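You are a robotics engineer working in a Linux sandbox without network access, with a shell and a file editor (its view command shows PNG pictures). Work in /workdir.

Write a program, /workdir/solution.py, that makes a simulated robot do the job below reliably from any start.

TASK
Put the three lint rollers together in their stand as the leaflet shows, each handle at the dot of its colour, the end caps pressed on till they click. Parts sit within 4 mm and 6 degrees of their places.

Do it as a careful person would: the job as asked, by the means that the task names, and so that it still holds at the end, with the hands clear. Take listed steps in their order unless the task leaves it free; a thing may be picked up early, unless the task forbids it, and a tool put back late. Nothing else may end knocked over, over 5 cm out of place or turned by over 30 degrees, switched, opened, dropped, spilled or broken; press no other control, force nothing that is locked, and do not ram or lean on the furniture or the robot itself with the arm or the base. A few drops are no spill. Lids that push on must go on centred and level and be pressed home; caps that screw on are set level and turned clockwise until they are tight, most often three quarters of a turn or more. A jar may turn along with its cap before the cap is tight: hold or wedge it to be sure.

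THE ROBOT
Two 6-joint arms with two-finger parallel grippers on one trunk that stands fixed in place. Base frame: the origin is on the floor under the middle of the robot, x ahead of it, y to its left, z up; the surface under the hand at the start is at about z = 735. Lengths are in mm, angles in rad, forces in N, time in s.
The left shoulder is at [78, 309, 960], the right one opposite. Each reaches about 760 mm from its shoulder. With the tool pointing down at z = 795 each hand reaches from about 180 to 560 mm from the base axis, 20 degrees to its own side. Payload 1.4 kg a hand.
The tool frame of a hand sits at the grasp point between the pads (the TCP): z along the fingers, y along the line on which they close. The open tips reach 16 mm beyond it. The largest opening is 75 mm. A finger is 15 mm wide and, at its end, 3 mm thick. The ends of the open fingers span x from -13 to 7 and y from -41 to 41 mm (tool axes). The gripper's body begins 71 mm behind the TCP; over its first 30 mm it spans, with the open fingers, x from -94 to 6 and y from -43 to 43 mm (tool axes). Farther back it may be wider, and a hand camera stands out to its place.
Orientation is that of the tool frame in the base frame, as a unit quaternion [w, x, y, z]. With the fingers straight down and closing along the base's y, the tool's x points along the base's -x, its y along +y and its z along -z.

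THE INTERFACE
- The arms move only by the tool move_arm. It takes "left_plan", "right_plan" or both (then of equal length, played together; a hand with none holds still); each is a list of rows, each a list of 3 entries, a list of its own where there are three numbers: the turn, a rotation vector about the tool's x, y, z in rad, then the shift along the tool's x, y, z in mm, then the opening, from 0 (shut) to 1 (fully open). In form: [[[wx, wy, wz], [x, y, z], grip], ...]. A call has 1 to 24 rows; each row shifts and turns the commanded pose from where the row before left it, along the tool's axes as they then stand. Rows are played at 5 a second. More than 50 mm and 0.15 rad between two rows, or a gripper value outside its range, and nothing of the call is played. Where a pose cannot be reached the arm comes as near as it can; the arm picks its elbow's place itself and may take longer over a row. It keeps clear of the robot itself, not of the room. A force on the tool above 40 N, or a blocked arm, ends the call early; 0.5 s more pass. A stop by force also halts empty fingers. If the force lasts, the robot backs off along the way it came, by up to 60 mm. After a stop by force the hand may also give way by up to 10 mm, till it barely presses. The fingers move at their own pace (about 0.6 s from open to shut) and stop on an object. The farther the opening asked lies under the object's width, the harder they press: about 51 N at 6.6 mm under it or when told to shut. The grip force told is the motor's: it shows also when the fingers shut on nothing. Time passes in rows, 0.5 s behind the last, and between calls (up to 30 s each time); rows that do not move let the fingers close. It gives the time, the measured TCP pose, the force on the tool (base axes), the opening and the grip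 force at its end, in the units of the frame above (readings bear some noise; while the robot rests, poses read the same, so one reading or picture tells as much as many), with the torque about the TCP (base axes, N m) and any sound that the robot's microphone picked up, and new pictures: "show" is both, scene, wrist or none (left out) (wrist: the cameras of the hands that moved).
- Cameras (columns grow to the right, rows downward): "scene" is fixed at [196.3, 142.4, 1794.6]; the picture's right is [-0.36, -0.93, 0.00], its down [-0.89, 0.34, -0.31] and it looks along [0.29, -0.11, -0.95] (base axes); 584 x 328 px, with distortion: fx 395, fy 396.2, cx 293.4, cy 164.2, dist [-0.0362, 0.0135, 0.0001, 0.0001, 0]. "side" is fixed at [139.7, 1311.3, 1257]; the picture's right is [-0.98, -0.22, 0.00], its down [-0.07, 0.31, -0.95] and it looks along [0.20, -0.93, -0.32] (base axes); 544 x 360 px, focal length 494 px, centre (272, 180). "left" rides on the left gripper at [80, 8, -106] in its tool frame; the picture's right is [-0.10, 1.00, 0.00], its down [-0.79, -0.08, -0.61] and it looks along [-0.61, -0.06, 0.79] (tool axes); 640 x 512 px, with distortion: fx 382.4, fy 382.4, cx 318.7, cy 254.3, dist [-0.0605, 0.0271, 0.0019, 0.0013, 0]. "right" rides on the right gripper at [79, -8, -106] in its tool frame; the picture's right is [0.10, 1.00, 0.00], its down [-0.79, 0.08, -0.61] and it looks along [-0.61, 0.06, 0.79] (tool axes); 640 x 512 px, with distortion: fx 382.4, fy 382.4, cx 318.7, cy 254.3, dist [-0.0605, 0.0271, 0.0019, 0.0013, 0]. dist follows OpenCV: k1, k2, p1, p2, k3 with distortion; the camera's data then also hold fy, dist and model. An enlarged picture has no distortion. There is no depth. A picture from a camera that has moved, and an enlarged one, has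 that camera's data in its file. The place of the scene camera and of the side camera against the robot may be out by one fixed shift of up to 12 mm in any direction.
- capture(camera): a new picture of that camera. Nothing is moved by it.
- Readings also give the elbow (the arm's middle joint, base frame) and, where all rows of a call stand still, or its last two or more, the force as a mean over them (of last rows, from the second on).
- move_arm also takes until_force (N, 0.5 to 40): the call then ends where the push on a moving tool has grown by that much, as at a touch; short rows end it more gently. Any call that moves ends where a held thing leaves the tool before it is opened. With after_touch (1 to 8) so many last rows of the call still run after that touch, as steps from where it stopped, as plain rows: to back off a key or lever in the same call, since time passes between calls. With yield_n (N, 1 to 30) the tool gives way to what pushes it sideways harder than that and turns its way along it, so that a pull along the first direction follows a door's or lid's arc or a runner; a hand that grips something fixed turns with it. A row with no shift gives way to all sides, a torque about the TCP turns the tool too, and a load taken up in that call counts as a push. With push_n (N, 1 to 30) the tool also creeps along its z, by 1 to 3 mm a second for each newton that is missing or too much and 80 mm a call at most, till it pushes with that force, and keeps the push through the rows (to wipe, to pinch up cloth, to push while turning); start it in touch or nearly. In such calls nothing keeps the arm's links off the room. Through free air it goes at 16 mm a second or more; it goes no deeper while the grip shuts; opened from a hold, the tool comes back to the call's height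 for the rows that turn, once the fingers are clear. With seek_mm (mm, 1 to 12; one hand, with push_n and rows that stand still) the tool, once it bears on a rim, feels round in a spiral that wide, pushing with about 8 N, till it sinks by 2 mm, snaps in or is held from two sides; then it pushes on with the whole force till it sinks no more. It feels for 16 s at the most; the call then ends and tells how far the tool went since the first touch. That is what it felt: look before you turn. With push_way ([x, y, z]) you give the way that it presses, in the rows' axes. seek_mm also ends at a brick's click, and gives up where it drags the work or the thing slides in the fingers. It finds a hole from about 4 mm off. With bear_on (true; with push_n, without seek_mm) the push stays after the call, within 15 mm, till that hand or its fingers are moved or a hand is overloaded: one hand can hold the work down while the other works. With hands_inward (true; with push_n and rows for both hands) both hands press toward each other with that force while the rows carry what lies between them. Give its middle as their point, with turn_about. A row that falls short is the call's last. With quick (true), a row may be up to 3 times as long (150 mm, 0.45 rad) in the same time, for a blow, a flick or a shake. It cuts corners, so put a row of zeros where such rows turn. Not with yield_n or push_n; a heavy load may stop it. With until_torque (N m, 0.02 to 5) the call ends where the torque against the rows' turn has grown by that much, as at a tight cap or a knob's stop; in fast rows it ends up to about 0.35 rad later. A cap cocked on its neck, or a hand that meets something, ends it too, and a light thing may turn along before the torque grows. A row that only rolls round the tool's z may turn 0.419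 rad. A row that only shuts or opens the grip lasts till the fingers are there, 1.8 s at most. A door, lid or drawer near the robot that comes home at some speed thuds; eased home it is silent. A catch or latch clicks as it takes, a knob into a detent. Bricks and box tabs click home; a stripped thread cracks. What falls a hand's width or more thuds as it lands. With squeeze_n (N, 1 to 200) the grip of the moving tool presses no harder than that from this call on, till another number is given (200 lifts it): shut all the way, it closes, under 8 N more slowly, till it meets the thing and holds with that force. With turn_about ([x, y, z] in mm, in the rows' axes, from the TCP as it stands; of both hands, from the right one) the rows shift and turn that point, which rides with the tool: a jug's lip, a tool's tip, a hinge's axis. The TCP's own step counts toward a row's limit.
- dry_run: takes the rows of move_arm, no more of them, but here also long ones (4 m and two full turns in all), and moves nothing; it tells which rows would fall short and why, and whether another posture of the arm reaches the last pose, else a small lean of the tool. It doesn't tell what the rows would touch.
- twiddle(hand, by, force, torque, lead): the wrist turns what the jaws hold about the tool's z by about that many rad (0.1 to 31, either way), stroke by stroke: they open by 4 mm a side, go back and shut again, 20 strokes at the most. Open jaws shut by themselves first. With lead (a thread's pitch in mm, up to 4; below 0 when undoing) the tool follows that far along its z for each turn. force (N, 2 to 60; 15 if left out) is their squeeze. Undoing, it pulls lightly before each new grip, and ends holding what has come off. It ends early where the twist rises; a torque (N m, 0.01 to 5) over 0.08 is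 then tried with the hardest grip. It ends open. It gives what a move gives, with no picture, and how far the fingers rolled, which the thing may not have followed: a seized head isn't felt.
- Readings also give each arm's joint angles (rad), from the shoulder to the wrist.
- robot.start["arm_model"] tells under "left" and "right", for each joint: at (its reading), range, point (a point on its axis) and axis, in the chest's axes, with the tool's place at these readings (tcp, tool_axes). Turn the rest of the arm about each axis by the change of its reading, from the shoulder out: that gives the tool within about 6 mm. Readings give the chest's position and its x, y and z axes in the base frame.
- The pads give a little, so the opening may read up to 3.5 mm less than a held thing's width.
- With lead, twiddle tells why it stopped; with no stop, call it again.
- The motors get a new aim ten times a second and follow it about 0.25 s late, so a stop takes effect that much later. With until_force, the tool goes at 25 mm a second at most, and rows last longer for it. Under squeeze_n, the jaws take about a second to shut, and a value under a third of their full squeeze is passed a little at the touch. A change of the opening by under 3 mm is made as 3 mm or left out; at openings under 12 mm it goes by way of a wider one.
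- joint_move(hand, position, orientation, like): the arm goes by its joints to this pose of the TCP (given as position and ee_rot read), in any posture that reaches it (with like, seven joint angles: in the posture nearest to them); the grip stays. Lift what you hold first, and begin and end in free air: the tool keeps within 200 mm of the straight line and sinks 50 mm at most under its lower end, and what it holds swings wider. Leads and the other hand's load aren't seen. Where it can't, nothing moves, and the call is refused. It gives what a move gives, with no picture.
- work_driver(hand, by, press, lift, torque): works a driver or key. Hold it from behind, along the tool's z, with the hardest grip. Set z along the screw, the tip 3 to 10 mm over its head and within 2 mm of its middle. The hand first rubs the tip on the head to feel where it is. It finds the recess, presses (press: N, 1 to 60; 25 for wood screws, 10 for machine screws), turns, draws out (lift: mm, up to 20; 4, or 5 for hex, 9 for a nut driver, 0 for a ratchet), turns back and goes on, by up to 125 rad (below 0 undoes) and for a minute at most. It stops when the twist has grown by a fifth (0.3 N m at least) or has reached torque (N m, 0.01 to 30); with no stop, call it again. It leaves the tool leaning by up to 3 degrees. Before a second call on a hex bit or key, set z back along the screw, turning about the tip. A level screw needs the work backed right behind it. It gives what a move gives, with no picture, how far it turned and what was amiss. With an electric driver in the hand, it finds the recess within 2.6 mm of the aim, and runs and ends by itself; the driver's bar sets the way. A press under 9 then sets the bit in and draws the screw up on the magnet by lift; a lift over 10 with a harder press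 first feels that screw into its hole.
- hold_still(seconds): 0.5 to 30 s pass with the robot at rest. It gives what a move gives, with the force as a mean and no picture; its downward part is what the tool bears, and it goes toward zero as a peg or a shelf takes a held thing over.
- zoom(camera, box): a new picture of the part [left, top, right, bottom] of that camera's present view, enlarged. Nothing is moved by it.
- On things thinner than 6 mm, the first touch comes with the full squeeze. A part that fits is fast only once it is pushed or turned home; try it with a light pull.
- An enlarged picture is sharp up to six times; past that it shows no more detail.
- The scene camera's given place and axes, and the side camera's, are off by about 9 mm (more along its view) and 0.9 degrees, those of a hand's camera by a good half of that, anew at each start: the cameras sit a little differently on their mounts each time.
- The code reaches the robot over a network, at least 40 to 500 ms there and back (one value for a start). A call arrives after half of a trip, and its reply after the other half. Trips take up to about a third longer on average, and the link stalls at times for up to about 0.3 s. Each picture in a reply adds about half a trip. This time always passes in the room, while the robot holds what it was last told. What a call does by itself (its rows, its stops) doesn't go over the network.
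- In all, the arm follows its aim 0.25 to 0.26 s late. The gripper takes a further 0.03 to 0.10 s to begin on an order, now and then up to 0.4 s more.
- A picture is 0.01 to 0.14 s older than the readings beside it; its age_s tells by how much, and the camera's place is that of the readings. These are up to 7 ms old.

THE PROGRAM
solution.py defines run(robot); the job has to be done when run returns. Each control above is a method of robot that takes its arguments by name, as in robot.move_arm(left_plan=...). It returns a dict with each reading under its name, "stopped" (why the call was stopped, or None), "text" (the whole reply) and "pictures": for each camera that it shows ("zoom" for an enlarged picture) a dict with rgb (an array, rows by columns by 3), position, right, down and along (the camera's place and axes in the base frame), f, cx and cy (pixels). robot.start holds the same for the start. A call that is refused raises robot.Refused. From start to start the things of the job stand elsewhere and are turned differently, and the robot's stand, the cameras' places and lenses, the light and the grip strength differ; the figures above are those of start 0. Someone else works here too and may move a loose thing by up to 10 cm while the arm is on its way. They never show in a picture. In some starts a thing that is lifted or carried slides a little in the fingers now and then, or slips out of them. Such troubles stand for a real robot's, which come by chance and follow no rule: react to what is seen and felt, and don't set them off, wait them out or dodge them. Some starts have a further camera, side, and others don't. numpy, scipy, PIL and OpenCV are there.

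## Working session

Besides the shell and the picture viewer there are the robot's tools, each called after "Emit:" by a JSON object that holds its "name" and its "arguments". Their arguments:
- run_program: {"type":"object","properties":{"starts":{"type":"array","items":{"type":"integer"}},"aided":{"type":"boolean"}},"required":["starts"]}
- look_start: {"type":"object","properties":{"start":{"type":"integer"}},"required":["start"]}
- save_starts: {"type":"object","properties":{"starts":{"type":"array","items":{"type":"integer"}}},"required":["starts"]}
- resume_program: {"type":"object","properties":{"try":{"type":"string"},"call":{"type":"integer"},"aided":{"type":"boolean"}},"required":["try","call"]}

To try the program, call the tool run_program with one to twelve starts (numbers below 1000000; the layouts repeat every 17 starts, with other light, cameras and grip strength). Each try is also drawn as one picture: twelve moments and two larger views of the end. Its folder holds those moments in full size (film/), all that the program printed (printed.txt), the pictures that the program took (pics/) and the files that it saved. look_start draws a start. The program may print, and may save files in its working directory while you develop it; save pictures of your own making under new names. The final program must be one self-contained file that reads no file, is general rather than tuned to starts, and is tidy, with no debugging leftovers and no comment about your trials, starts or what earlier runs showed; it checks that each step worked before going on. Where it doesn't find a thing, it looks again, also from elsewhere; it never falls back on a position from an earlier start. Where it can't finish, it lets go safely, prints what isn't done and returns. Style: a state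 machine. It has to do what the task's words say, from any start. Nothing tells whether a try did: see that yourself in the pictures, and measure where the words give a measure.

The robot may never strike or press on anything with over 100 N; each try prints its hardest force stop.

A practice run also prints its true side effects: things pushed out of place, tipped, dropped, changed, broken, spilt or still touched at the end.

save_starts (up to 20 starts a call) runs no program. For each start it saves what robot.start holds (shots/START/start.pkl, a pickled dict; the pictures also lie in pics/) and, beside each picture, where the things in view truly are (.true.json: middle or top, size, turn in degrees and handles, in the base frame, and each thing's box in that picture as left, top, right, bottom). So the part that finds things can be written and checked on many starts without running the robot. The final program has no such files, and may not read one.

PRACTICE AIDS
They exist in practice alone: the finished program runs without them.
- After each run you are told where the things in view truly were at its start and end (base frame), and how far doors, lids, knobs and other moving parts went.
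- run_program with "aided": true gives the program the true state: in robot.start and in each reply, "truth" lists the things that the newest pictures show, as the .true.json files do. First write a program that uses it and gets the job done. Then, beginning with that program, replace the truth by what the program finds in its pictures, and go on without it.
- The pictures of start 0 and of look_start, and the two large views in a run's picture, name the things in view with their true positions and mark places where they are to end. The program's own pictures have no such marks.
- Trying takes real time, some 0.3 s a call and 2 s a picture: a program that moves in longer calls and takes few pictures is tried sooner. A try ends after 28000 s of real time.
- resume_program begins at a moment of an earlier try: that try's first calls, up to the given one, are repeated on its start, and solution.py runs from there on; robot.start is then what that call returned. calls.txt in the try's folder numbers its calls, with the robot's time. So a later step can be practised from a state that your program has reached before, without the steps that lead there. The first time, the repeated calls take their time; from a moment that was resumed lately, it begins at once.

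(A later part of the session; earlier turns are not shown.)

Emit:
{"name": "run_program", "arguments": {"starts": [1048,1049,1050,1051,1052,1053,1054,1055,1056,1057,1058,1059]}}

```text
start 1048: the program ran to its end; ended at 1024 s after 666 calls; force stops 0; side effects: none; picture: runs/059_start1048/film.png
truly, at the start (base frame, mm): roller stand middle [394.0, 169.0, 758.0], turned -86.0 degrees; red roller handle middle [333.0, 407.0, 744.0], turned -94.0 degrees; roller spool middle [218.0, 223.0, 774.0], turned -178.0 degrees; sticky refill middle [226.0, 146.0, 772.0], turned -144.0 degrees; yellow roller handle middle [360.0, 469.0, 744.0], turned -93.0 degrees; roller spool middle [260.0, -133.0, 774.0], turned 177.0 degrees; sticky refill middle [470.0, -145.0, 772.0], turned 63.0 degrees; blue roller handle middle [360.0, 347.0, 744.0], turned -89.0 degrees; roller spool middle [306.0, 193.0, 774.0], turned 14.0 degrees; sticky refill middle [338.0, -23.0, 772.0], turned 139.0 degrees; roller end cap middle [294.0, 121.0, 741.0], turned 30.0 degrees; roller end cap middle [303.0, 44.0, 741.0], turned -178.0 degrees; roller end cap middle [199.0, -252.0, 741.0], turned -8.0 degrees; pot lid middle [275.0, -250.0, 740.0], turned -90.0 degrees; pot lid middle [350.0, -250.0, 740.0], turned -90.0 degrees; conditioner bottle middle [430.0, -240.0, 774.0], turned -96.0 degrees
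truly, at the end (base frame, mm): roller stand middle [394.0, 169.0, 758.0], turned -86.0 degrees; red roller handle middle [397.0, 242.0, 828.0], turned -86.0 degrees; roller spool middle [401.0, 170.0, 864.0], turned -144.0 degrees; sticky refill middle [396.0, 243.0, 865.0], turned -110.0 degrees; yellow roller handle middle [401.0, 170.0, 828.0], turned -87.0 degrees; roller spool middle [407.0, 98.0, 864.0], turned -149.0 degrees; sticky refill middle [407.0, 98.0, 865.0], turned 97.0 degrees; blue roller handle middle [406.0, 98.0, 828.0], turned -86.0 degrees; roller spool middle [397.0, 242.0, 864.0], turned 83.0 degrees; sticky refill middle [400.0, 170.0, 865.0], turned 144.0 degrees; roller end cap middle [397.0, 242.0, 911.0], turned 95.0 degrees; roller end cap middle [401.0, 170.0, 911.0], turned -129.0 degrees; roller end cap middle [406.0, 98.0, 911.0], turned 11.0 degrees; toothbrush handle middle [260.0, -610.0, 770.0], turned -90.0 degrees; lip balm middle [255.0, -680.0, 766.0], turned -90.0 degrees; night cream pot middle [255.0, -463.0, 750.0], turned -90.0 degrees
Trouble: a refill is not where it was
All three rollers are together in their stand.

start 1049: the program ran to its end; ended at 964 s after 588 calls; force stops 0; side effects: none; picture: runs/059_start1049/film.png
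truly, at the start (base frame, mm): roller stand middle [411.0, 230.0, 758.0], turned -101.0 degrees; red roller handle middle [355.0, 457.0, 744.0], turned -87.0 degrees; roller spool middle [220.0, 330.0, 774.0], turned -168.0 degrees; sticky refill middle [452.0, -31.0, 772.0], turned -165.0 degrees; yellow roller handle middle [360.0, 519.0, 744.0], turned -93.0 degrees; roller spool middle [218.0, 487.0, 774.0], turned -178.0 degrees; sticky refill middle [346.0, -94.0, 772.0], turned -21.0 degrees; blue roller handle middle [347.0, 391.0, 744.0], turned -92.0 degrees; roller spool middle [289.0, 278.0, 774.0], turned -43.0 degrees; sticky refill middle [346.0, -8.0, 772.0], turned -180.0 degrees; roller end cap middle [297.0, 78.0, 741.0], turned -154.0 degrees; roller end cap middle [204.0, -103.0, 741.0], turned -101.0 degrees; roller end cap middle [268.0, -36.0, 741.0], turned 170.0 degrees; pot lid middle [275.0, -200.0, 740.0], turned -90.0 degrees; pot lid middle [350.0, -200.0, 740.0], turned -90.0 degrees; conditioner bottle middle [430.0, -190.0, 774.0], turned -96.0 degrees
truly, at the end (base frame, mm): roller stand middle [411.0, 230.0, 758.0], turned -101.0 degrees; red roller handle middle [433.0, 300.0, 828.0], turned -101.0 degrees; roller spool middle [419.0, 229.0, 864.0], turned -161.0 degrees; sticky refill middle [419.0, 228.0, 865.0], turned -133.0 degrees; yellow roller handle middle [419.0, 229.0, 828.0], turned -101.0 degrees; roller spool middle [404.0, 158.0, 864.0], turned 148.0 degrees; sticky refill middle [405.0, 158.0, 865.0], turned -25.0 degrees; blue roller handle middle [404.0, 159.0, 828.0], turned -101.0 degrees; roller spool middle [434.0, 299.0, 864.0], turned 31.0 degrees; sticky refill middle [433.0, 299.0, 865.0],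 turned -149.0 degrees; roller end cap middle [433.0, 300.0, 911.0], turned -61.0 degrees; roller end cap middle [404.0, 159.0, 911.0], turned -82.0 degrees; roller end cap middle [419.0, 229.0, 911.0], turned -111.0 degrees; toothbrush handle middle [260.0, -560.0, 770.0], turned -90.0 degrees; lip balm middle [255.0, -630.0, 766.0], turned -90.0 degrees; night cream pot middle [255.0, -413.0, 750.0], turned -90.0 degrees
All three rollers are together in their stand.

start 1050: the program ran to its end; ended at 924 s after 607 calls; force stops 0; side effects: none; picture: runs/059_start1050/film.png
truly, at the start (base frame, mm): roller stand middle [393.0, 241.0, 758.0], turned -81.0 degrees; red roller handle middle [325.0, 461.0, 744.0], turned -92.0 degrees; roller spool middle [261.0, 282.0, 774.0], turned 26.0 degrees; sticky refill middle [563.0, -72.0, 772.0], turned -113.0 degrees; yellow roller handle middle [360.0, 519.0, 744.0], turned -93.0 degrees; roller spool middle [388.0, 70.0, 774.0], turned -107.0 degrees; sticky refill middle [314.0, 81.0, 772.0], turned 92.0 degrees; blue roller handle middle [347.0, 393.0, 744.0], turned -88.0 degrees; roller spool middle [242.0, 158.0, 774.0], turned -157.0 degrees; sticky refill middle [439.0, -75.0, 772.0], turned -20.0 degrees; roller end cap middle [232.0, 51.0, 741.0], turned 84.0 degrees; roller end cap middle [197.0, -13.0, 741.0], turned -20.0 degrees; roller end cap middle [327.0, -2.0, 741.0], turned -174.0 degrees; pot lid middle [275.0, -200.0, 740.0], turned -90.0 degrees; pot lid middle [350.0, -200.0, 740.0], turned -90.0 degrees; conditioner bottle middle [430.0, -190.0, 774.0], turned -96.0 degrees
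truly, at the end (base frame, mm): roller stand middle [393.0, 241.0, 758.0], turned -81.0 degrees; red roller handle middle [390.0, 314.0, 828.0], turned -81.0 degrees; roller spool middle [390.0, 314.0, 864.0], turned 110.0 degrees; sticky refill middle [413.0, 173.0, 865.0], turned -135.0 degrees; yellow roller handle middle [401.0, 242.0, 828.0], turned -80.0 degrees; roller spool middle [401.0, 242.0, 864.0], turned -77.0 degrees; sticky refill middle [390.0, 314.0, 865.0], turned 146.0 degrees; blue roller handle middle [412.0, 172.0, 828.0], turned -81.0 degrees; roller spool middle [412.0, 173.0, 864.0], turned -72.0 degrees; sticky refill middle [401.0, 242.0, 865.0], turned -27.0 degrees; roller end cap middle [390.0, 314.0, 911.0], turned 167.0 degrees; roller end cap middle [412.0, 172.0, 911.0], turned 63.0 degrees; roller end cap middle [401.0, 242.0, 911.0], turned -120.0 degrees; toothbrush handle middle [260.0, -560.0, 770.0], turned -90.0 degrees; lip balm middle [255.0, -630.0, 766.0], turned -90.0 degrees; night cream pot middle [255.0, -413.0, 750.0], turned -90.0 degrees
All three rollers are together in their stand.

start 1051: the program ran to its end; ended at 1292 s after 741 calls; force stops 0; side effects: none; picture: runs/059_start1051/film.png
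truly, at the start (base frame, mm): roller stand middle [393.0, 132.0, 758.0], turned -91.0 degrees; red roller handle middle [372.0, 357.0, 744.0], turned -95.0 degrees; roller spool middle [290.0, 193.0, 774.0], turned 3.0 degrees; sticky refill middle [393.0, -124.0, 772.0], turned 51.0 degrees; yellow roller handle middle [334.0, 421.0, 744.0], turned -89.0 degrees; roller spool middle [207.0, 309.0, 774.0], turned -8.0 degrees; sticky refill middle [288.0, 111.0, 772.0], turned 99.0 degrees; blue roller handle middle [373.0, 283.0, 744.0], turned -90.0 degrees; roller spool middle [227.0, 118.0, 774.0], turned 8.0 degrees; sticky refill middle [521.0, -160.0, 772.0], turned 142.0 degrees; roller end cap middle [329.0, -50.0, 741.0], turned 74.0 degrees; roller end cap middle [186.0, -10.0, 741.0], turned 91.0 degrees; roller end cap middle [318.0, -228.0, 741.0], turned 154.0 degrees; conditioner bottle middle [430.0, -290.0, 774.0], turned -96.0 degrees; pot lid middle [275.0, -300.0, 740.0], turned -90.0 degrees; pot lid middle [350.0, -300.0, 740.0], turned -90.0 degrees
truly, at the end (base frame, mm): roller stand middle [393.0, 132.0, 758.0], turned -91.0 degrees; red roller handle middle [402.0, 203.0, 828.0], turned -91.0 degrees; roller spool middle [402.0, 203.0, 864.0], turned 60.0 degrees; sticky refill middle [399.0, 132.0, 865.0], turned 50.0 degrees; yellow roller handle middle [401.0, 131.0, 828.0], turned -91.0 degrees; roller spool middle [400.0, 59.0, 864.0], turned 73.0 degrees; sticky refill middle [401.0, 204.0, 865.0], turned 174.0 degrees; blue roller handle middle [400.0, 59.0, 828.0], turned -91.0 degrees; roller spool middle [400.0, 131.0, 864.0], turned -9.0 degrees; sticky refill middle [400.0, 60.0, 865.0], turned -178.0 degrees; roller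 end cap middle [402.0, 203.0, 911.0], turned 118.0 degrees; roller end cap middle [401.0, 131.0, 911.0], turned 138.0 degrees; roller end cap middle [400.0, 59.0, 911.0], turned -162.0 degrees; toothbrush handle middle [260.0, -660.0, 770.0], turned -90.0 degrees; night cream pot middle [255.0, -513.0, 750.0], turned -90.0 degrees; lip balm middle [255.0, -730.0, 766.0], turned -90.0 degrees
All three rollers are together in their stand.

start 1052: the program ran to its end; ended at 1230 s after 632 calls; force stops 0; side effects: none; picture: runs/059_start1052/film.png
truly, at the start (base frame, mm): roller stand middle [479.0, 189.0, 758.0], turned -127.0 degrees; red roller handle middle [460.0, 412.0, 744.0], turned -88.0 degrees; roller spool middle [342.0, 289.0, 774.0], turned -4.0 degrees; sticky refill middle [540.0, -95.0, 772.0], turned 49.0 degrees; yellow roller handle middle [428.0, 474.0, 744.0], turned -95.0 degrees; roller spool middle [330.0, 122.0, 774.0], turned 59.0 degrees; sticky refill middle [293.0, -76.0, 772.0], turned 88.0 degrees; blue roller handle middle [491.0, 348.0, 744.0], turned -89.0 degrees; roller spool middle [452.0, -72.0, 774.0], turned 136.0 degrees; sticky refill middle [439.0, -158.0, 772.0], turned -107.0 degrees; roller end cap middle [516.0, 3.0, 741.0], turned 12.0 degrees; roller end cap middle [327.0, 29.0, 741.0], turned -117.0 degrees; roller end cap middle [326.0, -168.0, 741.0], turned -144.0 degrees; pot lid middle [375.0, -250.0, 740.0], turned -90.0 degrees; bottle cap middle [375.0, -320.0, 747.0], turned -90.0 degrees; pot lid middle [450.0, -250.0, 740.0], turned -90.0 degrees
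truly, at the end (base frame, mm): roller stand middle [445.0, 141.0, 758.0], turned -126.0 degrees; red roller handle middle [495.0, 195.0, 828.0], turned -126.0 degrees; roller spool middle [452.0, 137.0, 864.0], turned -117.0 degrees; sticky refill middle [496.0, 196.0, 865.0], turned 43.0 degrees; yellow roller handle middle [452.0, 137.0, 828.0], turned -126.0 degrees; roller spool middle [495.0, 195.0, 864.0], turned 142.0 degrees; sticky refill middle [451.0, 137.0, 865.0], turned 48.0 degrees; blue roller handle middle [409.0, 78.0, 828.0], turned 54.0 degrees; roller spool middle [409.0, 79.0, 864.0], turned 116.0 degrees; sticky refill middle [410.0, 79.0, 865.0], turned -69.0 degrees; roller end cap middle [495.0, 195.0, 911.0], turned 5.0 degrees; roller end cap middle [452.0, 137.0, 911.0], turned -76.0 degrees; roller end cap middle [409.0, 78.0, 911.0], turned -105.0 degrees; toothbrush handle middle [360.0, -610.0, 770.0], turned -90.0 degrees; lip balm middle [355.0, -680.0, 766.0], turned -90.0 degrees; night cream pot middle [355.0, -463.0, 750.0], turned -90.0 degrees
Trouble: the handle has slipped out of the fingers
Trouble: a handle is not where it was
All three rollers are together in their stand.

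start 1053: the program ran to its end; ended at 956 s after 670 calls; force stops 0; side effects: none; picture: runs/059_start1053/film.png
truly, at the start (base frame, mm): roller stand middle [351.0, 170.0, 758.0], turned 85.0 degrees; red roller handle middle [370.0, 405.0, 744.0], turned -86.0 degrees; roller spool middle [201.0, 351.0, 774.0], turned 69.0 degrees; sticky refill middle [259.0, 272.0, 772.0], turned 11.0 degrees; yellow roller handle middle [360.0, 469.0, 744.0], turned -93.0 degrees; roller spool middle [448.0, 83.0, 774.0], turned -94.0 degrees; sticky refill middle [404.0, -138.0, 772.0], turned 16.0 degrees; blue roller handle middle [349.0, 341.0, 744.0], turned -95.0 degrees; roller spool middle [401.0, -5.0, 774.0], turned 180.0 degrees; sticky refill middle [230.0, 152.0, 772.0], turned 84.0 degrees; roller end cap middle [293.0, -5.0, 741.0], turned 157.0 degrees; roller end cap middle [212.0, 41.0, 741.0], turned -164.0 degrees; roller end cap middle [286.0, -144.0, 741.0], turned -161.0 degrees; pot lid middle [275.0, -250.0, 740.0], turned -90.0 degrees; pot lid middle [350.0, -250.0, 740.0], turned -90.0 degrees; lint roller leaflet middle [591.0, 160.0, 868.0], turned -90.0 degrees
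truly, at the end (base frame, mm): roller stand middle [351.0, 170.0, 758.0], turned 85.0 degrees; red roller handle middle [336.0, 99.0, 828.0], turned -94.0 degrees; roller spool middle [350.0, 242.0, 864.0], turned 136.0 degrees; sticky refill middle [343.0, 171.0, 865.0], turned 3.0 degrees; yellow roller handle middle [342.0, 170.0, 828.0], turned -95.0 degrees; roller spool middle [335.0, 99.0, 864.0], turned -86.0 degrees; sticky refill middle [349.0, 242.0, 865.0], turned 53.0 degrees; blue roller handle middle [349.0, 242.0, 828.0], turned -95.0 degrees; roller spool middle [343.0, 171.0, 864.0], turned -174.0 degrees; sticky refill middle [334.0, 99.0, 865.0], turned 76.0 degrees; roller end cap middle [336.0, 99.0, 911.0], turned -165.0 degrees; roller end cap middle [342.0, 171.0, 911.0], turned -83.0 degrees; roller end cap middle [349.0, 242.0, 911.0], turned -79.0 degrees; toothbrush handle middle [260.0, -610.0, 770.0], turned -90.0 degrees; lip balm middle [255.0, -680.0, 766.0], turned -90.0 degrees; night cream pot middle [255.0, -463.0, 750.0], turned -90.0 degrees
Trouble: a handle is not where it was
Trouble: a handle is not where it was
All three rollers are together in their stand.

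start 1054: the program ran to its end; ended at 1039 s after 672 calls; force stops 0; side effects: none; picture: runs/059_start1054/film.png
truly, at the start (base frame, mm): roller stand middle [540.0, 132.0, 758.0], turned 100.0 degrees; red roller handle middle [515.0, 408.0, 744.0], turned -90.0 degrees; roller spool middle [437.0, 156.0, 774.0], turned 160.0 degrees; sticky refill middle [397.0, -48.0, 772.0], turned -113.0 degrees; yellow roller handle middle [511.0, 469.0, 744.0], turned -86.0 degrees; roller spool middle [402.0, 247.0, 774.0], turned 26.0 degrees; sticky refill middle [356.0, -174.0, 772.0], turned -139.0 degrees; blue roller handle middle [489.0, 330.0, 744.0], turned -80.0 degrees; roller spool middle [485.0, -71.0, 774.0], turned 125.0 degrees; sticky refill middle [651.0, -180.0, 772.0], turned 52.0 degrees; roller end cap middle [428.0, 74.0, 741.0], turned -88.0 degrees; roller end cap middle [356.0, 47.0, 741.0], turned 1.0 degrees; roller end cap middle [563.0, -147.0, 741.0], turned 170.0 degrees; pot lid middle [425.0, -250.0, 740.0], turned -90.0 degrees; bottle cap middle [425.0, -320.0, 747.0], turned -90.0 degrees; pot lid middle [500.0, -250.0, 740.0], turned -90.0 degrees
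truly, at the end (base frame, mm): roller stand middle [540.0, 132.0, 758.0], turned 100.0 degrees; red roller handle middle [544.0, 60.0, 828.0], turned -80.0 degrees; roller spool middle [545.0, 60.0, 864.0], turned 179.0 degrees; sticky refill middle [546.0, 60.0, 865.0], turned -129.0 degrees; yellow roller handle middle [532.0, 131.0, 828.0], turned -80.0 degrees; roller spool middle [532.0, 131.0, 864.0], turned 6.0 degrees; sticky refill middle [532.0, 130.0, 865.0], turned -98.0 degrees; blue roller handle middle [520.0, 202.0, 828.0], turned -80.0 degrees; roller spool middle [521.0, 202.0, 864.0], turned 150.0 degrees; sticky refill middle [521.0, 201.0, 865.0], turned 106.0 degrees; roller end cap middle [544.0, 60.0, 911.0], turned -48.0 degrees; roller end cap middle [532.0, 131.0, 911.0], turned 71.0 degrees; roller end cap middle [521.0, 202.0, 911.0], turned -16.0 degrees; toothbrush handle middle [410.0, -610.0, 770.0], turned -90.0 degrees; lip balm middle [405.0, -680.0, 766.0], turned -90.0 degrees; night cream pot middle [405.0, -463.0, 750.0], turned -90.0 degrees
Trouble: a refill is not where it was
All three rollers are together in their stand.

start 1055: the program ran to its end; ended at 799 s after 494 calls; force stops 0; side effects: none; picture: runs/059_start1055/film.png
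truly, at the start (base frame, mm): roller stand middle [373.0, 239.0, 758.0], turned 107.0 degrees; red roller handle middle [489.0, 461.0, 744.0], turned -90.0 degrees; roller spool middle [265.0, 407.0, 774.0], turned -128.0 degrees; sticky refill middle [519.0, -129.0, 772.0], turned 146.0 degrees; yellow roller handle middle [374.0, 517.0, 744.0], turned -94.0 degrees; roller spool middle [483.0, 261.0, 774.0], turned 14.0 degrees; sticky refill middle [241.0, -60.0, 772.0], turned -10.0 degrees; blue roller handle middle [401.0, 399.0, 744.0], turned -92.0 degrees; roller spool middle [426.0, 74.0, 774.0], turned -22.0 degrees; sticky refill middle [482.0, -4.0, 772.0], turned 2.0 degrees; roller end cap middle [260.0, 11.0, 741.0], turned 116.0 degrees; roller end cap middle [380.0, 3.0, 741.0], turned -63.0 degrees; roller end cap middle [398.0, -104.0, 741.0], turned -89.0 degrees; pot lid middle [325.0, -200.0, 740.0], turned -90.0 degrees; pot lid middle [400.0, -200.0, 740.0], turned -90.0 degrees; bottle cap middle [325.0, -270.0, 747.0], turned -90.0 degrees
truly, at the end (base frame, mm): roller stand middle [373.0, 239.0, 758.0], turned 107.0 degrees; red roller handle middle [386.0, 168.0, 828.0], turned -73.0 degrees; roller spool middle [344.0, 307.0, 864.0], turned 152.0 degrees; sticky refill middle [345.0, 307.0, 865.0], turned 166.0 degrees; yellow roller handle middle [365.0, 237.0, 828.0], turned -74.0 degrees; roller spool middle [386.0, 168.0, 864.0], turned 47.0 degrees; sticky refill middle [365.0, 238.0, 865.0], turned 53.0 degrees; blue roller handle middle [344.0, 307.0, 828.0], turned -73.0 degrees; roller spool middle [366.0, 237.0, 864.0], turned -7.0 degrees; sticky refill middle [385.0, 168.0, 865.0], turned 6.0 degrees; roller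 end cap middle [365.0, 237.0, 911.0], turned -168.0 degrees; roller end cap middle [386.0, 168.0, 911.0], turned -47.0 degrees; roller end cap middle [344.0, 307.0, 911.0], turned 3.0 degrees; toothbrush handle middle [310.0, -560.0, 770.0], turned -90.0 degrees; lip balm middle [305.0, -630.0, 766.0], turned -90.0 degrees; night cream pot middle [305.0, -413.0, 750.0], turned -90.0 degrees
All three rollers are together in their stand.

start 1056: the program ran to its end; ended at 1040 s after 782 calls; force stops 0; side effects: none; picture: runs/059_start1056/film.png
truly, at the start (base frame, mm): roller stand middle [557.0, 119.0, 758.0], turned -89.0 degrees; red roller handle middle [497.0, 352.0, 744.0], turned -92.0 degrees; roller spool middle [595.0, -44.0, 774.0], turned 9.0 degrees; sticky refill middle [537.0, -119.0, 772.0], turned 89.0 degrees; yellow roller handle middle [507.0, 415.0, 744.0], turned -95.0 degrees; roller spool middle [427.0, 141.0, 774.0], turned 32.0 degrees; sticky refill middle [368.0, -54.0, 772.0], turned -88.0 degrees; blue roller handle middle [528.0, 278.0, 744.0], turned -94.0 degrees; roller spool middle [387.0, 59.0, 774.0], turned -170.0 degrees; sticky refill middle [479.0, -183.0, 772.0], turned -22.0 degrees; roller end cap middle [477.0, -17.0, 741.0], turned -172.0 degrees; roller end cap middle [456.0, -93.0, 741.0], turned -105.0 degrees; roller end cap middle [379.0, -228.0, 741.0], turned -66.0 degrees; pot lid middle [425.0, -300.0, 740.0], turned -90.0 degrees; bottle cap middle [425.0, -370.0, 747.0], turned -90.0 degrees; pot lid middle [500.0, -300.0, 740.0], turned -90.0 degrees
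truly, at the end (base frame, mm): roller stand middle [557.0, 119.0, 758.0], turned -89.0 degrees; red roller handle middle [563.0, 192.0, 828.0], turned -89.0 degrees; roller spool middle [565.0, 119.0, 864.0], turned -7.0 degrees; sticky refill middle [564.0, 191.0, 865.0], turned 135.0 degrees; yellow roller handle middle [564.0, 119.0, 828.0], turned -89.0 degrees; roller spool middle [564.0, 191.0, 864.0], turned 50.0 degrees; sticky refill middle [567.0, 47.0, 865.0], turned 18.0 degrees; blue roller handle middle [566.0, 47.0, 828.0], turned -90.0 degrees; roller spool middle [567.0, 47.0, 864.0], turned -120.0 degrees; sticky refill middle [565.0, 119.0, 865.0], turned 38.0 degrees; roller end cap middle [563.0, 192.0, 911.0], turned 145.0 degrees; roller end cap middle [564.0, 119.0, 911.0], turned -73.0 degrees; roller end cap middle [566.0, 47.0, 911.0], turned -35.0 degrees; night cream pot middle [405.0, -513.0, 750.0], turned -90.0 degrees; toothbrush handle middle [410.0, -660.0, 770.0], turned -90.0 degrees; bottle cap middle [425.0, -435.0, 747.0], turned -90.0 degrees
Trouble: the spool does not go on
Trouble: a refill is not where it was
All three rollers are together in their stand.

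start 1057: the program ran to its end; ended at 722 s after 508 calls; force stops 0; side effects: none; picture: runs/059_start1057/film.png
truly, at the start (base frame, mm): roller stand middle [485.0, 210.0, 758.0], turned -90.0 degrees; red roller handle middle [477.0, 458.0, 744.0], turned -91.0 degrees; roller spool middle [399.0, 320.0, 774.0], turned 65.0 degrees; sticky refill middle [395.0, 225.0, 772.0], turned 161.0 degrees; yellow roller handle middle [477.0, 524.0, 744.0], turned -91.0 degrees; roller spool middle [559.0, 260.0, 774.0], turned -91.0 degrees; sticky refill middle [438.0, -97.0, 772.0], turned 146.0 degrees; blue roller handle middle [477.0, 387.0, 744.0], turned -87.0 degrees; roller spool middle [311.0, 189.0, 774.0], turned 163.0 degrees; sticky refill middle [611.0, -146.0, 772.0], turned -160.0 degrees; roller end cap middle [399.0, 143.0, 741.0], turned 32.0 degrees; roller end cap middle [312.0, 72.0, 741.0], turned 119.0 degrees; roller end cap middle [359.0, -53.0, 741.0], turned -33.0 degrees; pot lid middle [375.0, -200.0, 740.0], turned -90.0 degrees; pot lid middle [450.0, -200.0, 740.0], turned -90.0 degrees; bottle cap middle [375.0, -270.0, 747.0], turned -90.0 degrees
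truly, at the end (base frame, mm): roller stand middle [485.0, 210.0, 758.0], turned -90.0 degrees; red roller handle middle [493.0, 282.0, 828.0], turned -90.0 degrees; roller spool middle [493.0, 209.0, 864.0], turned 50.0 degrees; sticky refill middle [493.0, 281.0, 865.0], turned 162.0 degrees; yellow roller handle middle [493.0, 209.0, 828.0], turned -90.0 degrees; roller spool middle [494.0, 282.0, 864.0], turned -26.0 degrees; sticky refill middle [494.0, 209.0, 865.0], turned -122.0 degrees; blue roller handle middle [493.0, 138.0, 828.0], turned -90.0 degrees; roller spool middle [493.0, 138.0, 864.0], turned -136.0 degrees; sticky refill middle [494.0, 138.0, 865.0], turned -87.0 degrees; roller end cap middle [493.0, 282.0, 911.0], turned 47.0 degrees; roller end cap middle [493.0, 209.0, 911.0], turned 179.0 degrees; roller end cap middle [493.0, 138.0, 911.0], turned 12.0 degrees; toothbrush handle middle [360.0, -560.0, 770.0], turned -90.0 degrees; lip balm middle [355.0, -630.0, 766.0], turned -90.0 degrees; night cream pot middle [355.0, -413.0, 750.0], turned -90.0 degrees
All three rollers are together in their stand.

start 1058: the program ran to its end; ended at 848 s after 585 calls; force stops 0; side effects: none; picture: runs/059_start1058/film.png
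truly, at the start (base frame, mm): roller stand middle [460.0, 251.0, 758.0], turned 43.0 degrees; red roller handle middle [495.0, 461.0, 744.0], turned -93.0 degrees; roller spool middle [302.0, 287.0, 774.0], turned -21.0 degrees; sticky refill middle [479.0, -69.0, 772.0], turned 29.0 degrees; yellow roller handle middle [487.0, 518.0, 744.0], turned -93.0 degrees; roller spool middle [321.0, 405.0, 774.0], turned 117.0 degrees; sticky refill middle [536.0, 1.0, 772.0], turned -102.0 degrees; blue roller handle middle [468.0, 395.0, 744.0], turned -91.0 degrees; roller spool middle [297.0, -14.0, 774.0], turned -30.0 degrees; sticky refill middle [452.0, 18.0, 772.0], turned 137.0 degrees; roller end cap middle [456.0, 108.0, 741.0], turned 179.0 degrees; roller end cap middle [332.0, 58.0, 741.0], turned -19.0 degrees; roller end cap middle [389.0, -75.0, 741.0], turned 51.0 degrees; pot lid middle [375.0, -200.0, 740.0], turned -90.0 degrees; bottle cap middle [375.0, -270.0, 747.0], turned -90.0 degrees; pot lid middle [450.0, -200.0, 740.0], turned -90.0 degrees
truly, at the end (base frame, mm): roller stand middle [460.0, 251.0, 758.0], turned 43.0 degrees; red roller handle middle [403.0, 208.0, 828.0], turned -137.0 degrees; roller spool middle [402.0, 208.0, 864.0], turned -109.0 degrees; sticky refill middle [506.0, 307.0, 865.0], turned 75.0 degrees; yellow roller handle middle [454.0, 257.0, 828.0], turned -137.0 degrees; roller spool middle [454.0, 257.0, 864.0], turned 157.0 degrees; sticky refill middle [454.0, 256.0, 865.0], turned -59.0 degrees; blue roller handle middle [508.0, 306.0, 828.0], turned -137.0 degrees; roller spool middle [507.0, 306.0, 864.0], turned 58.0 degrees; sticky refill middle [401.0, 207.0, 865.0], turned 149.0 degrees; roller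 end cap middle [403.0, 208.0, 911.0], turned -168.0 degrees; roller end cap middle [454.0, 257.0, 911.0], turned 39.0 degrees; roller end cap middle [508.0, 306.0, 911.0], turned 109.0 degrees; toothbrush handle middle [360.0, -560.0, 770.0], turned -90.0 degrees; lip balm middle [355.0, -630.0, 766.0], turned -90.0 degrees; night cream pot middle [355.0, -413.0, 750.0], turned -90.0 degrees
All three rollers are together in their stand.

start 1059: the program ran to its end; ended at 790 s after 550 calls; force stops 0; side effects: none; picture: runs/059_start1059/film.png
truly, at the start (base frame, mm): roller stand middle [399.0, 223.0, 758.0], turned -90.0 degrees; red roller handle middle [341.0, 451.0, 744.0], turned -90.0 degrees; roller spool middle [193.0, 484.0, 774.0], turned -105.0 degrees; sticky refill middle [290.0, 278.0, 772.0], turned -137.0 degrees; yellow roller handle middle [322.0, 521.0, 744.0], turned -95.0 degrees; roller spool middle [422.0, -1.0, 774.0], turned -83.0 degrees; sticky refill middle [332.0, 38.0, 772.0], turned 0.0 degrees; blue roller handle middle [319.0, 376.0, 744.0], turned -93.0 degrees; roller spool middle [238.0, 208.0, 774.0], turned -45.0 degrees; sticky refill middle [446.0, -72.0, 772.0], turned -31.0 degrees; roller end cap middle [307.0, 109.0, 741.0], turned -158.0 degrees; roller end cap middle [233.0, 38.0, 741.0], turned -67.0 degrees; roller end cap middle [238.0, -137.0, 741.0], turned -16.0 degrees; pot lid middle [275.0, -200.0, 740.0], turned -90.0 degrees; pot lid middle [350.0, -200.0, 740.0], turned -90.0 degrees; conditioner bottle middle [430.0, -190.0, 774.0], turned -96.0 degrees
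truly, at the end (base frame, mm): roller stand middle [399.0, 223.0, 758.0], turned -90.0 degrees; red roller handle middle [407.0, 295.0, 828.0], turned -89.0 degrees; roller spool middle [408.0, 151.0, 864.0], turned 133.0 degrees; sticky refill middle [406.0, 295.0, 865.0], turned -62.0 degrees; yellow roller handle middle [408.0, 223.0, 828.0], turned -90.0 degrees; roller spool middle [407.0, 223.0, 864.0], turned -45.0 degrees; sticky refill middle [407.0, 223.0, 865.0], turned 0.0 degrees; blue roller handle middle [408.0, 151.0, 828.0], turned -88.0 degrees; roller spool middle [407.0, 295.0, 864.0], turned 43.0 degrees; sticky refill middle [408.0, 151.0, 865.0], turned -60.0 degrees; roller end cap middle [407.0, 295.0, 911.0], turned -97.0 degrees; roller end cap middle [408.0, 223.0, 911.0], turned 8.0 degrees; roller end cap middle [408.0, 151.0, 911.0], turned 45.0 degrees; toothbrush handle middle [260.0, -560.0, 770.0], turned -90.0 degrees; lip balm middle [255.0, -630.0, 766.0], turned -90.0 degrees; night cream pot middle [255.0, -413.0, 750.0], turned -90.0 degrees
All three rollers are together in their stand.
```

View /workdir/runs/059_start1052/film.png

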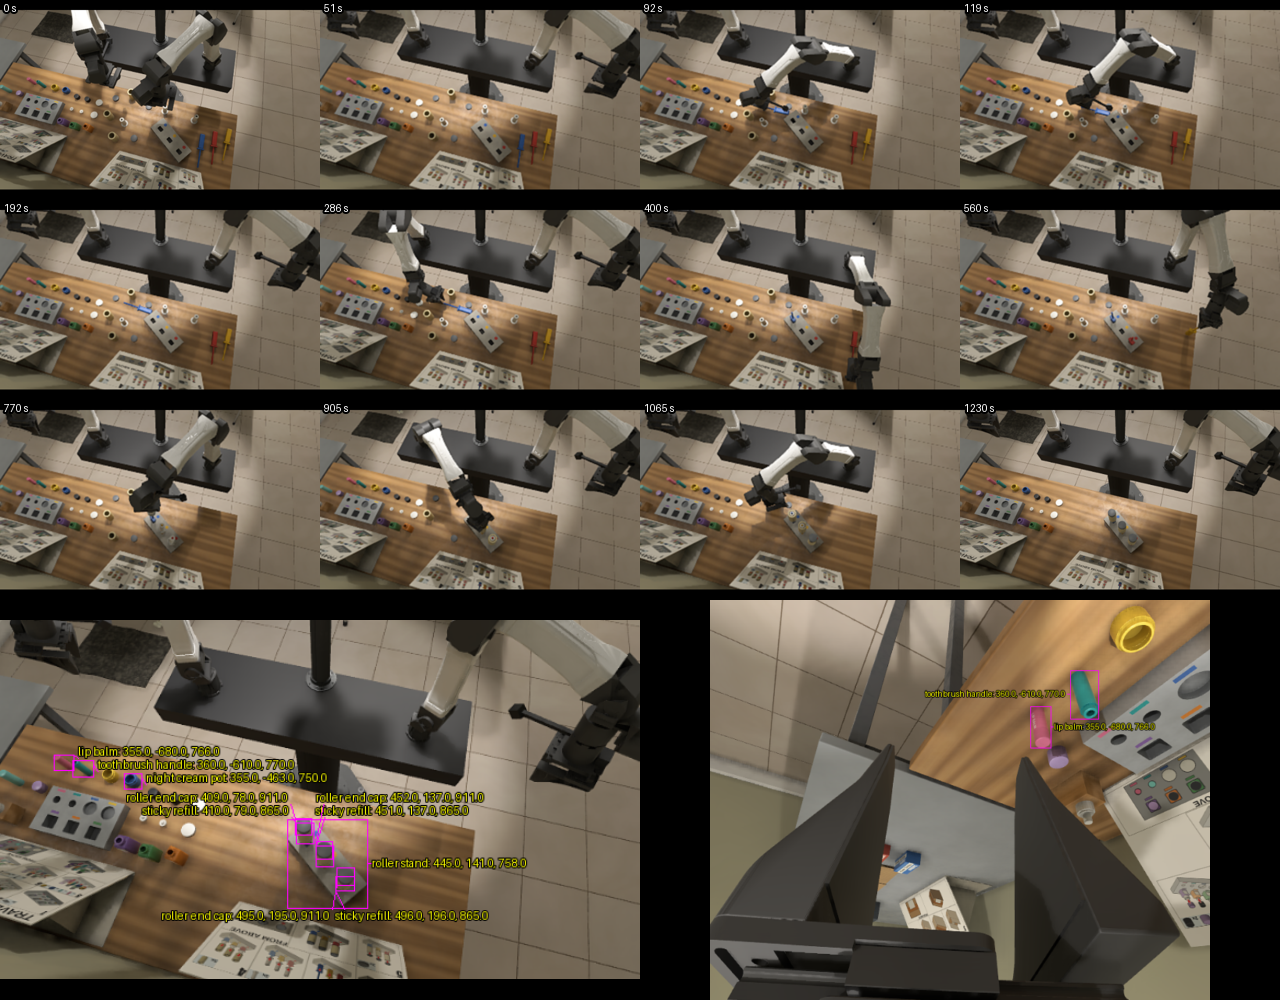

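```bash
cd /workdir; for s in 1048 1049 1050 1051 1052 1053 1054 1055 1056 1057 1058 1059; do echo $s $(grep -ci thud runs/059_start$s/calls.txt); done; ls runs/059_start1052; head -5 runs/059_start1052/calls.txt | cut -c1-300
```

```text
1048 0
1049 0
1050 0
1051 0
1052 0
1053 0
1054 0
1055 0
1056 0
1057 0
1058 0
1059 0
calls.txt
film
film.png
pics
printed.txt
solution.py
1 1.0 s joint_move
2 4.8 s move_arm
3 5.9 s joint_move
4 9.5 s move_arm
5 9.9 s zoom
```

```bash
cd /workdir; cat src/b_shapes.py | sed -n 90,203p; cat src/f_plan.py
```

```text
    a = np.arange(count) * 2 * np.pi / count
    return np.column_stack([x + radius * np.cos(a), y + radius * np.sin(a), np.full(count, float(z))])


def rim(radius, z, count=24, x=0.0, y=0.0):
    """A level ring, run the same way round as an outline; a hole's has a negative radius and runs the other way."""
    return circle(abs(radius), z, count, x, y), np.cross(circle(np.sign(radius), 0, count), UP)


def lathe(*profile):
    return np.vstack([circle(radius, z) for radius, z in profile])


def box(x, y, z):
    return np.array(list(itertools.product(x, y, z)), float)


def rounded_box(half_x, half_y, low, high, radius):
    ball = np.vstack([circle(radius * np.cos(a), radius * np.sin(a), 16) for a in np.linspace(-1, 1, 9) * np.pi / 2])
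    core = box((radius - half_x, half_x - radius), (radius - half_y, half_y - radius), (low + radius, high - radius))
    return (core[:, None] + ball).reshape(-1, 3)


def rectangle(x, y, z, half_x, half_y, gap, step):
    """The four sides of a level rectangle, less a gap at each corner; a hole's has a negative half_x."""
    corners = np.array([(1, 1, 0), (1, -1, 0), (-1, -1, 0), (-1, 1, 0), (1, 1, 0)]) * (half_x, half_y, 0) + (x, y, z)
    return [polyline([a + gap * unit(b - a), b - gap * unit(b - a)], step) for a, b in zip(corners, corners[1:])]


# Each part's frame lies in the middle of its underside as it stands in the finished roller.
STAND_TOP, SOCKET_XS, SOCKET_Y, DOT_Y = 46.0, (-72.0, 0.0, 72.0), 8.0, -24.7
HANDLE_LENGTH, COLLAR_TOP = 170.0, 82.0
SPOOL_HEIGHT, FLANGE_TOP, REFILL_HEIGHT, CAP_HEIGHT = 79.0, 3.0, 75.0, 13.0


def stand_shape():
    marks = rectangle(0, 0, STAND_TOP, 110, 42.1, 1, 8)
    for x in SOCKET_XS:
        marks += rectangle(x, SOCKET_Y, STAND_TOP, -13.7, 9.7, 3, 3) + [rim(7.8, STAND_TOP, 20, x, DOT_Y)]
    return Shape([box((-110, 110), (-42.1, 42.1), (0, STAND_TOP))], marks, 12)


def handle_shape():
    tip = lathe((2, HANDLE_LENGTH - 4), (4, HANDLE_LENGTH - 0.8), (3.2, HANDLE_LENGTH))
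    return Shape([rounded_box(12.8, 9, 0, 80.5, 5), rounded_box(18, 9, 75.5, 81.8, 2.9),
                  lathe((4, 81), (4, HANDLE_LENGTH - 0.8)), tip], step=(2.5, 2.5, 2.5, 0.7))


def spool_shape():
    return Shape([lathe((18.9, 0), (18.9, 2.6)), lathe((11.5, 1.6), (11.5, SPOOL_HEIGHT - 1.2), (10.3, SPOOL_HEIGHT))],
                 [rim(-4.5, SPOOL_HEIGHT, 16)])


def refill_shape():
    return Shape([lathe((18.7, 0), (19, 0.3), (19, REFILL_HEIGHT - 0.3), (18.7, REFILL_HEIGHT))],
                 [rim(18.7, REFILL_HEIGHT, 32), rim(-12.3, REFILL_HEIGHT)])


def cap_shape():
    return Shape([lathe((17.55, 0), (17.85, 0.3), (17.85, CAP_HEIGHT - 0.3), (17.55, CAP_HEIGHT))],
                 [rim(17.55, CAP_HEIGHT, 32), rim(-4.5, 0)])


def leaflet_shape():
    return Shape([np.vstack([box((-75, -71), (-210, 210), [0]), box((73, 77), (-210, 210), [263])])], step=12)


SHAPES = {"stand": stand_shape(), "leaflet": leaflet_shape(), "handle": handle_shape(), "spool": spool_shape(),
          "refill": refill_shape(), "cap": cap_shape()}
ROUND = ("spool", "refill", "cap")
# The slab that carries the arms; its front with their bases; the links of an arm.
SLAB = Shape([box((-78.5, 163.5), (-432.5, 432.5), (798, 859))], rectangle(42.5, 0, 859, 121, 432.5, 1, 20), 10)
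TRUNK = Shape([box((20, 162), (-434, 434), (797, 858))] + [lathe((52, 857), (52, 1030)) + (60, y, 0) for y in (-300, 300)], step=10)
UPPER_ARM, FOREARM = Shape([box((-45, 45), (-50, 50), (-50, 320))]), Shape([box((-50, 295), (-45, 45), (-45, 105))])

# How each kind may rest on the table, the usual way first: its tilt, its roll, and the turns at which it is searched for.
RESTS = {"stand": [(0, 0, range(0, 360, 6))], "leaflet": [(0, 0, range(-6, 7, 3))],
         "handle": [(90, 90, range(0, 360, 8)), (0, 0, range(0, 180, 15)), (86.2, 0, range(0, 360, 8))],
         "spool": [(0, 0, [0]), (95.6, 0, range(0, 360, 12))], "refill": [(0, 0, [0]), (90, 0, range(0, 180, 12))],
         "cap": [(0, 0, [0]), (90, 0, range(0, 180, 15))]}
SEARCH_DOUBT = {"stand": (3, 3), "leaflet": (8, 2), "handle": (3, 3), "spool": (3, 0), "refill": (3, 0), "cap": (3, 0)}
SWATCHES = {"stand": box(SOCKET_XS, [DOT_Y], [STAND_TOP]), "handle": box([0], [0], (25, 40, 55))}


def resting(shape, R, spot):
    """The pose of a shape on the table with the axes R and its middle over this spot."""
    return pose(R, [*(spot - (R @ shape.centre)[:2]), TABLE - (shape.points @ R[2]).min()])


@functools.lru_cache(None)
def hand_shape(opening, whole=True):
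    """Both fingers with their slides, and for the whole hand the rack, wrist and camera, in the tool frame."""
    solids = []
    for s in (-1, 1):
        def section(z, far, thick):
            return box((far, 6), s * (opening / 2 + np.array([0, thick])), [z])
        solids += [np.vstack([section(16, -5, 3), section(-10, -28.5, 7.8)]),
                   np.vstack([section(-10, -28.5, 7.8), section(-33, -50, 19)]),
                   np.vstack([section(-33, -50, 19), section(-46, -94, 27), section(-54, -94, 27)])]
    if whole:
        solids += [box((-94, 6), (-43, 43), (-101, -54)), box((-94, 6), (-50, 50), (-260, -101)),
                   box((6, 104), (-26, 26), (-132, -98))]
    return Shape(solids)


def finger_edges(opening):
    """The edges of the open fingers that the hand's own camera sees against the background."""
    lines = []
    for s in (-1, 1):
        for corners, step in (([(-30.3, 0.8, -12), (-7.8, -0.1, 13)], 2.4), ([(5.7, 0.3, 16), (5.7, 1.1, 16)], 0.2),
                              ([(6, 3.3, 14), (6, 5.8, 0), (6, 7.1, -8), (6, 9.6, -16), (6, 13.1, -24)], 2.0)):
            X, D = polyline((np.array(corners) + (0, opening / 2, 0)) * (1, s, 1), step)
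            lines.append((X, s * D))
    return tuple(np.vstack(column) for column in zip(*lines))


# ---------------------------------------------------------------- planning

# pinches: where on its axis the part is taken and how far the fingers are opened for that, then the same where room is short;
# width: how thick it is there; mouth and seat: the heights at which its underside meets its support and comes to rest,
# over the stand's foot or the handle's; bevel: the depth of the lead-in;
# tilts: by how many degrees it may lean when it is let go on the table, so that it falls onto its foot (a cap: or its edge).
Kind = collections.namedtuple("Kind", "pinches width squeeze mouth bevel seat tilts")
KINDS = {"handle": Kind([(140, 28), (155, 20), (110, 20)], 8, 200, STAND_TOP, 4, 8, (0,)),
         "spool": Kind([(54, 50), (68, 38)], 23, 22, HANDLE_LENGTH, 1, COLLAR_TOP, (0, 10, 18)),
         "refill": Kind([(48, 62), (63, 51)], 38, 12, COLLAR_TOP + SPOOL_HEIGHT, 1, COLLAR_TOP + FLANGE_TOP, (0, 10, 18)),
         "cap": Kind([(8.5, 56), (8.5, 47)], 36, 42, HANDLE_LENGTH, 1, COLLAR_TOP + SPOOL_HEIGHT, (0, 40, 94, 98))}
ROD_END = HANDLE_LENGTH - 5.5    # where a lying handle is pinched to raise it
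# Points of the tool: where the pads take a thing, where they take a low one, and where a loosely held rod turns.
PAD, TIP, PIVOT = (-3, 0, 2), (0, 0, 11), (6, 0, 11)

# hold and opening: the tool's pose on the part, and how wide it comes; rest: where it is put on the table, if not straight on the stand.
Plan = collections.namedtuple("Plan", "merit arm hold opening rest", defaults=(None, None, OPEN, None))
NO_PLAN = Plan(-np.inf)


def best(options):
    """The option whose first entry, its merit, is the highest."""
    return max(options, key=lambda option: option[0], default=NO_PLAN)


def turned(part, T, angle):
    """The pose T turned about the vertical through the part's middle."""
    middle = apply(T, part.shape.centre)
    return shift(*middle) @ pose(rot(angle * UP)) @ shift(*-middle) @ T


def pitch_of(hold):
    """The pitch in degrees of a tool that has the pose hold on an upright part."""
    return np.arctan2(-hold[2, 0], -hold[2, 2]) / DEG


class Planner:
    """Finds how to bring one part from where it is to its place."""

    def __init__(self, rig, part, place):
        self.rig, self.part, self.kind, self.place = rig, part, KINDS[part.kind], place
        self.cloud = rig.obstacles(part)
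        self.crowd = np.vstack([self.cloud, rig.clutter])
        self.pinch, self.opening = self.kind.pinches[0]

    def merit(self, arm, poses, opening):
        """How well these tool poses suit the arm, by the room its joints and its hand have."""
        hand = hand_shape(opening)
        heights = apply(poses[0], hand.points[hand.points[:, 2] < 0])[:, 2] - TABLE
        if heights.min() < 6 or arm.margin(arm.inverse(poses[0])) < -0.1:
            return -np.inf
        margin = min(arm.margin(arm.solve(T, 1)) for T in poses)
        if margin < 0.06:
            return -np.inf
        gap, unknown = (min(hand.gap(cloud, T) for T in poses) for cloud in (self.cloud, self.rig.clutter))
        if gap < 4:
            return -np.inf
        aside = angle_between(poses[0][:3, 1], np.cross(UP, (poses[0] - arm.mount)[:3, 3])) / DEG
        change = RNG.uniform(0, 5 * min(int(self.part.failures), 3))    # what has failed is tried in another way
        return min(margin, 0.2) * 50 + min(margin, 0.45) * 20 + min(gap, 20) + 0.7 * np.clip(unknown, -20, 15) - 0.08 * aside - change

    def grasps(self, T, height=None):
        """The ways to take the part from the pose T, the best first."""
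        point = apply(T, (0, 0, height or self.pinch))
        point[2] = max(point[2], TABLE + 8.5)
        pad = shift(*(TIP if point[2] < TABLE + 25 or self.part.kind == "cap" else PAD))
        found = []
        for arm, pitch in itertools.product(self.rig.arms, (-28, -20, -10, 0, 8, 15, 22, 30, 38, 46, 55)):
            if abs(T[2, 2]) > 0.9:
                yaws = heading((T - arm.mount)[:3, 3]) + np.array([0, -15, 15, -30, 30, -50, 50, -70, 70, -95, 95]) * DEG
            else:
                yaws = heading(T[:3, 2]) + np.array([0, np.pi])
            tools = [pose(tool_axes(yaw, pitch * DEG), point) @ inv(pad) for yaw in yaws]
            plans = [Plan(self.merit(arm, [tool, shift(z=35) @ tool, tool @ shift(z=-65)], self.opening), arm, inv(T) @ tool, self.opening)
                     for tool in tools]
            found += [best(plans)] if self.part.kind in ROUND and len(yaws) > 2 else plans
        return sorted((plan for plan in found if plan.merit > -np.inf), key=lambda plan: -plan.merit)

    def put(self, arm, hold, T, lift, turns):
        """The merit and the best of these turns of the pose T, for a tool that has the pose hold on the part."""
        options = []
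        for turn in turns:
            tool = turned(self.part, T, turn * DEG) @ hold
            options.append((self.merit(arm, [tool, shift(z=lift) @ tool, tool @ shift(z=-60)], self.kind.width + 16), turn))
        return best(options)

    def put_on(self, arm, hold):
        """The merit and the turn for the part's place on the stand."""
        turns, pitch = range(0, 360, 15 if self.part.kind in ROUND else 180), pitch_of(hold)
        merit, turn = self.put(arm, hold, self.place(self.kind.seat), self.kind.mouth + 32 - self.kind.seat, turns)
        edge_on = max(0, pitch - 31) * (self.part.kind == "cap")    # the camera then cannot tell how far off a cap is
        return merit - 0.15 * abs(pitch - 18) - max(0, -pitch) - 2 * edge_on if -25 < pitch < 62 else -np.inf, turn

    def path(self, arm, ways, margin):
        """The joint angles for these pairs of poses of the tool and the handle, or None if one is out of reach or not free."""
        path = []
        for tool, T in ways[::-1]:
            path.insert(0, arm.solve(tool, 2))
            if arm.margin(path[0]) < margin or min(hand_shape(8).gap(self.cloud, tool), self.part.shape.gap(self.cloud, T)) < 80 * margin:
                return None
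        return path

    def raising(self, arm, tool, T, margin):
        """How to stand a lying handle up: the joint angles that raise its rod with the butt on the table,
        its pose in the hand after that, and the joint angles that turn it upright just over the table."""
        butt, pivot, rod = apply(T, (0, 0, 5)) - 4 * UP, apply(tool, PIVOT), unit(T[:3, 2] * (1, 1, 0))
        across, pitch = np.cross(rod, UP), np.arcsin(tool[:3, 2] @ rod) / DEG
        options = itertools.product(range(-10, 25, 5), range(0, 150, 30), (40, 46, 52)) if tool[:3, 0] @ rod < 0 else []
        for last, drag, lean in sorted(options, key=lambda option: np.dot(option, (8, 1, 6))):
            if drag and self.rig.inland(butt - drag * rod) < -12:
                continue
            rise, ways = (last + 90 - lean) * DEG, []
            for k in np.linspace(0.1, 1, 7):
                raised = shift(*(butt - k * (5 * rise + drag) * rod)) @ pose(rot(across * k * rise)) @ shift(*-butt)
                tilted = rot(across * k * k * (last - pitch) * DEG) @ tool[:3, :3]
                ways.append((pose(tilted, apply(raised, pivot)) @ inv(shift(*PIVOT)), raised @ T))
            hand, handle = ways[-1]
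            foot, turn = apply(handle, (0, 0, 5)), rotvec(turn_onto(handle[:3, 2], UP))
            moves = [shift(*(foot + k * (butt + 35 * rod - foot))[:2], TABLE + 18) @ pose(rot(k * turn)) @ shift(*-foot)
                     for k in np.linspace(0, 1, 5)]
            ways += [(move @ hand, move @ handle) for move in moves]
            path = self.path(arm, ways + [(ways[-1][0] @ shift(z=-35), ways[-1][1])], margin)
            if path:
                return path[:7], inv(hand) @ handle, path[7:-1]
        return None

    def direct(self, T):
        """The best plan that takes the part from the pose T straight to the stand, or that raises a lying handle."""
        if T[2, 2] > 0.9:
            pairs = [(plan, self.put_on(plan.arm, plan.hold)[0]) for plan in self.grasps(T)]
            return best(plan._replace(merit=0.7 * min(plan.merit, other) + 0.3 * max(plan.merit, other)) for plan, other in pairs)
        grasps = self.grasps(T, ROD_END) if self.part.kind == "handle" else []
        grasps.sort(key=lambda plan: 25 * plan.hold[2, 2] - plan.merit)
        return next((plan for plan in grasps if self.raising(plan.arm, T @ plan.hold, T, 0.1)), NO_PLAN)

    def free_spots(self):
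        """Clear places on the table, between those where things have been found."""
        ends = np.array(self.rig.sightings)[RNG.integers(len(self.rig.sightings), size=(400, 2)), :2]
        spots = ends[:, 0] + RNG.random((400, 1)) * (ends[:, 1] - ends[:, 0])
        room = np.minimum([np.linalg.norm(self.crowd[:, :2] - spot, axis=1).min() for spot in spots], self.rig.inland(spots) + 25)
        far = np.max([np.linalg.norm(spots - arm.mount[:2, 3], axis=1) for arm in self.rig.arms], 0)
        chosen = []
        for k in np.argsort(0.15 * far - np.minimum(room, 75)):
            if len(chosen) < 12 and room[k] > 32 and all(np.linalg.norm(spots[k] - other) > 50 for other in chosen):
                chosen.append(spots[k])
        return chosen

    def carry(self, plan, R, spot, turns):
        """The plan with the part put down at this spot, with the axes R turned by the best of these angles."""
        T = resting(self.part.shape, R, spot)
        merit, turn = self.put(plan.arm, plan.hold, T, 35, turns)
        return plan._replace(merit=min(plan.merit, merit), rest=turned(self.part, T, turn * DEG))

    def carries(self, grasps, tilt):
        """For one free spot after another, the best plan that stands the part there, leaning by at most tilt."""
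        options = []
        for plan in grasps[:24]:
            pitch = pitch_of(plan.hold) - np.clip(pitch_of(plan.hold) - 10, -tilt, tilt)
            R = tool_axes(0, pitch * DEG) @ plan.hold[:3, :3].T
            if -55 < pitch < 80:
                options.append((plan, R if tilt else turn_onto(R[:, 2], UP) @ R))
        for spot in self.free_spots:
            yield best(self.carry(plan, R, spot, range(0, 360, 20)) for plan, R in options)

    def stand_up(self, T):
        """The plan that raises the part from the lying pose T, or that sets a cap from its top onto its edge."""
        direct, grasps = self.direct(T), self.grasps(T)
        tilts = [tilt for tilt in self.kind.tilts if tilt < angle_between(T[:3, 2], UP) / DEG - 45]
        return direct if direct.arm else next((plan for tilt in tilts for plan in self.carries(grasps, tilt) if plan.merit > 0), NO_PLAN)

    def turn_round(self):
        """The plan that lays the part at another place and heading, if possible one from which it can be stood up."""
        part, grasps, plans = self.part, self.grasps(self.part.pose), []
        for spot, turn in itertools.product(self.free_spots, range(0, 360, 30)):
            R = rot(turn * DEG * UP) @ part.pose[:3, :3]
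            if part.shape.gap(self.crowd, resting(part.shape, R, spot)) > 15:
                plans.append(best(self.carry(plan, R, spot, [0]) for plan in grasps))
        plans = sorted((plan for plan in plans if plan.merit > 0), key=lambda plan: RNG.uniform(0, 10) - plan.merit)
        return next((plan for plan in plans[:25] if self.stand_up(plan.rest).merit > 25), plans[0] if plans else NO_PLAN)

    def upright(self):
        """Straight to the stand where that goes well, else by way of a better place on the table."""
        direct = self.direct(self.part.pose)
        if direct.merit > 20:
            return direct
        enough = max(direct.merit, 0) + 5
        return next((plan for plan in self.carries(self.grasps(self.part.pose), 0)
                     if plan.merit > (enough if direct.arm else -20) and self.direct(plan.rest).merit > enough), direct)

    def plan(self):
        """The next move, with the first of the part's pinches that allows one."""
        for self.pinch, self.opening in self.kind.pinches:
            plan = self.upright() if self.part.upright else self.stand_up(self.part.pose)
            if not (plan.arm or self.part.upright):
                plan = self.turn_round()
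            if plan.merit > -np.inf:
                return plan
        return NO_PLAN
```

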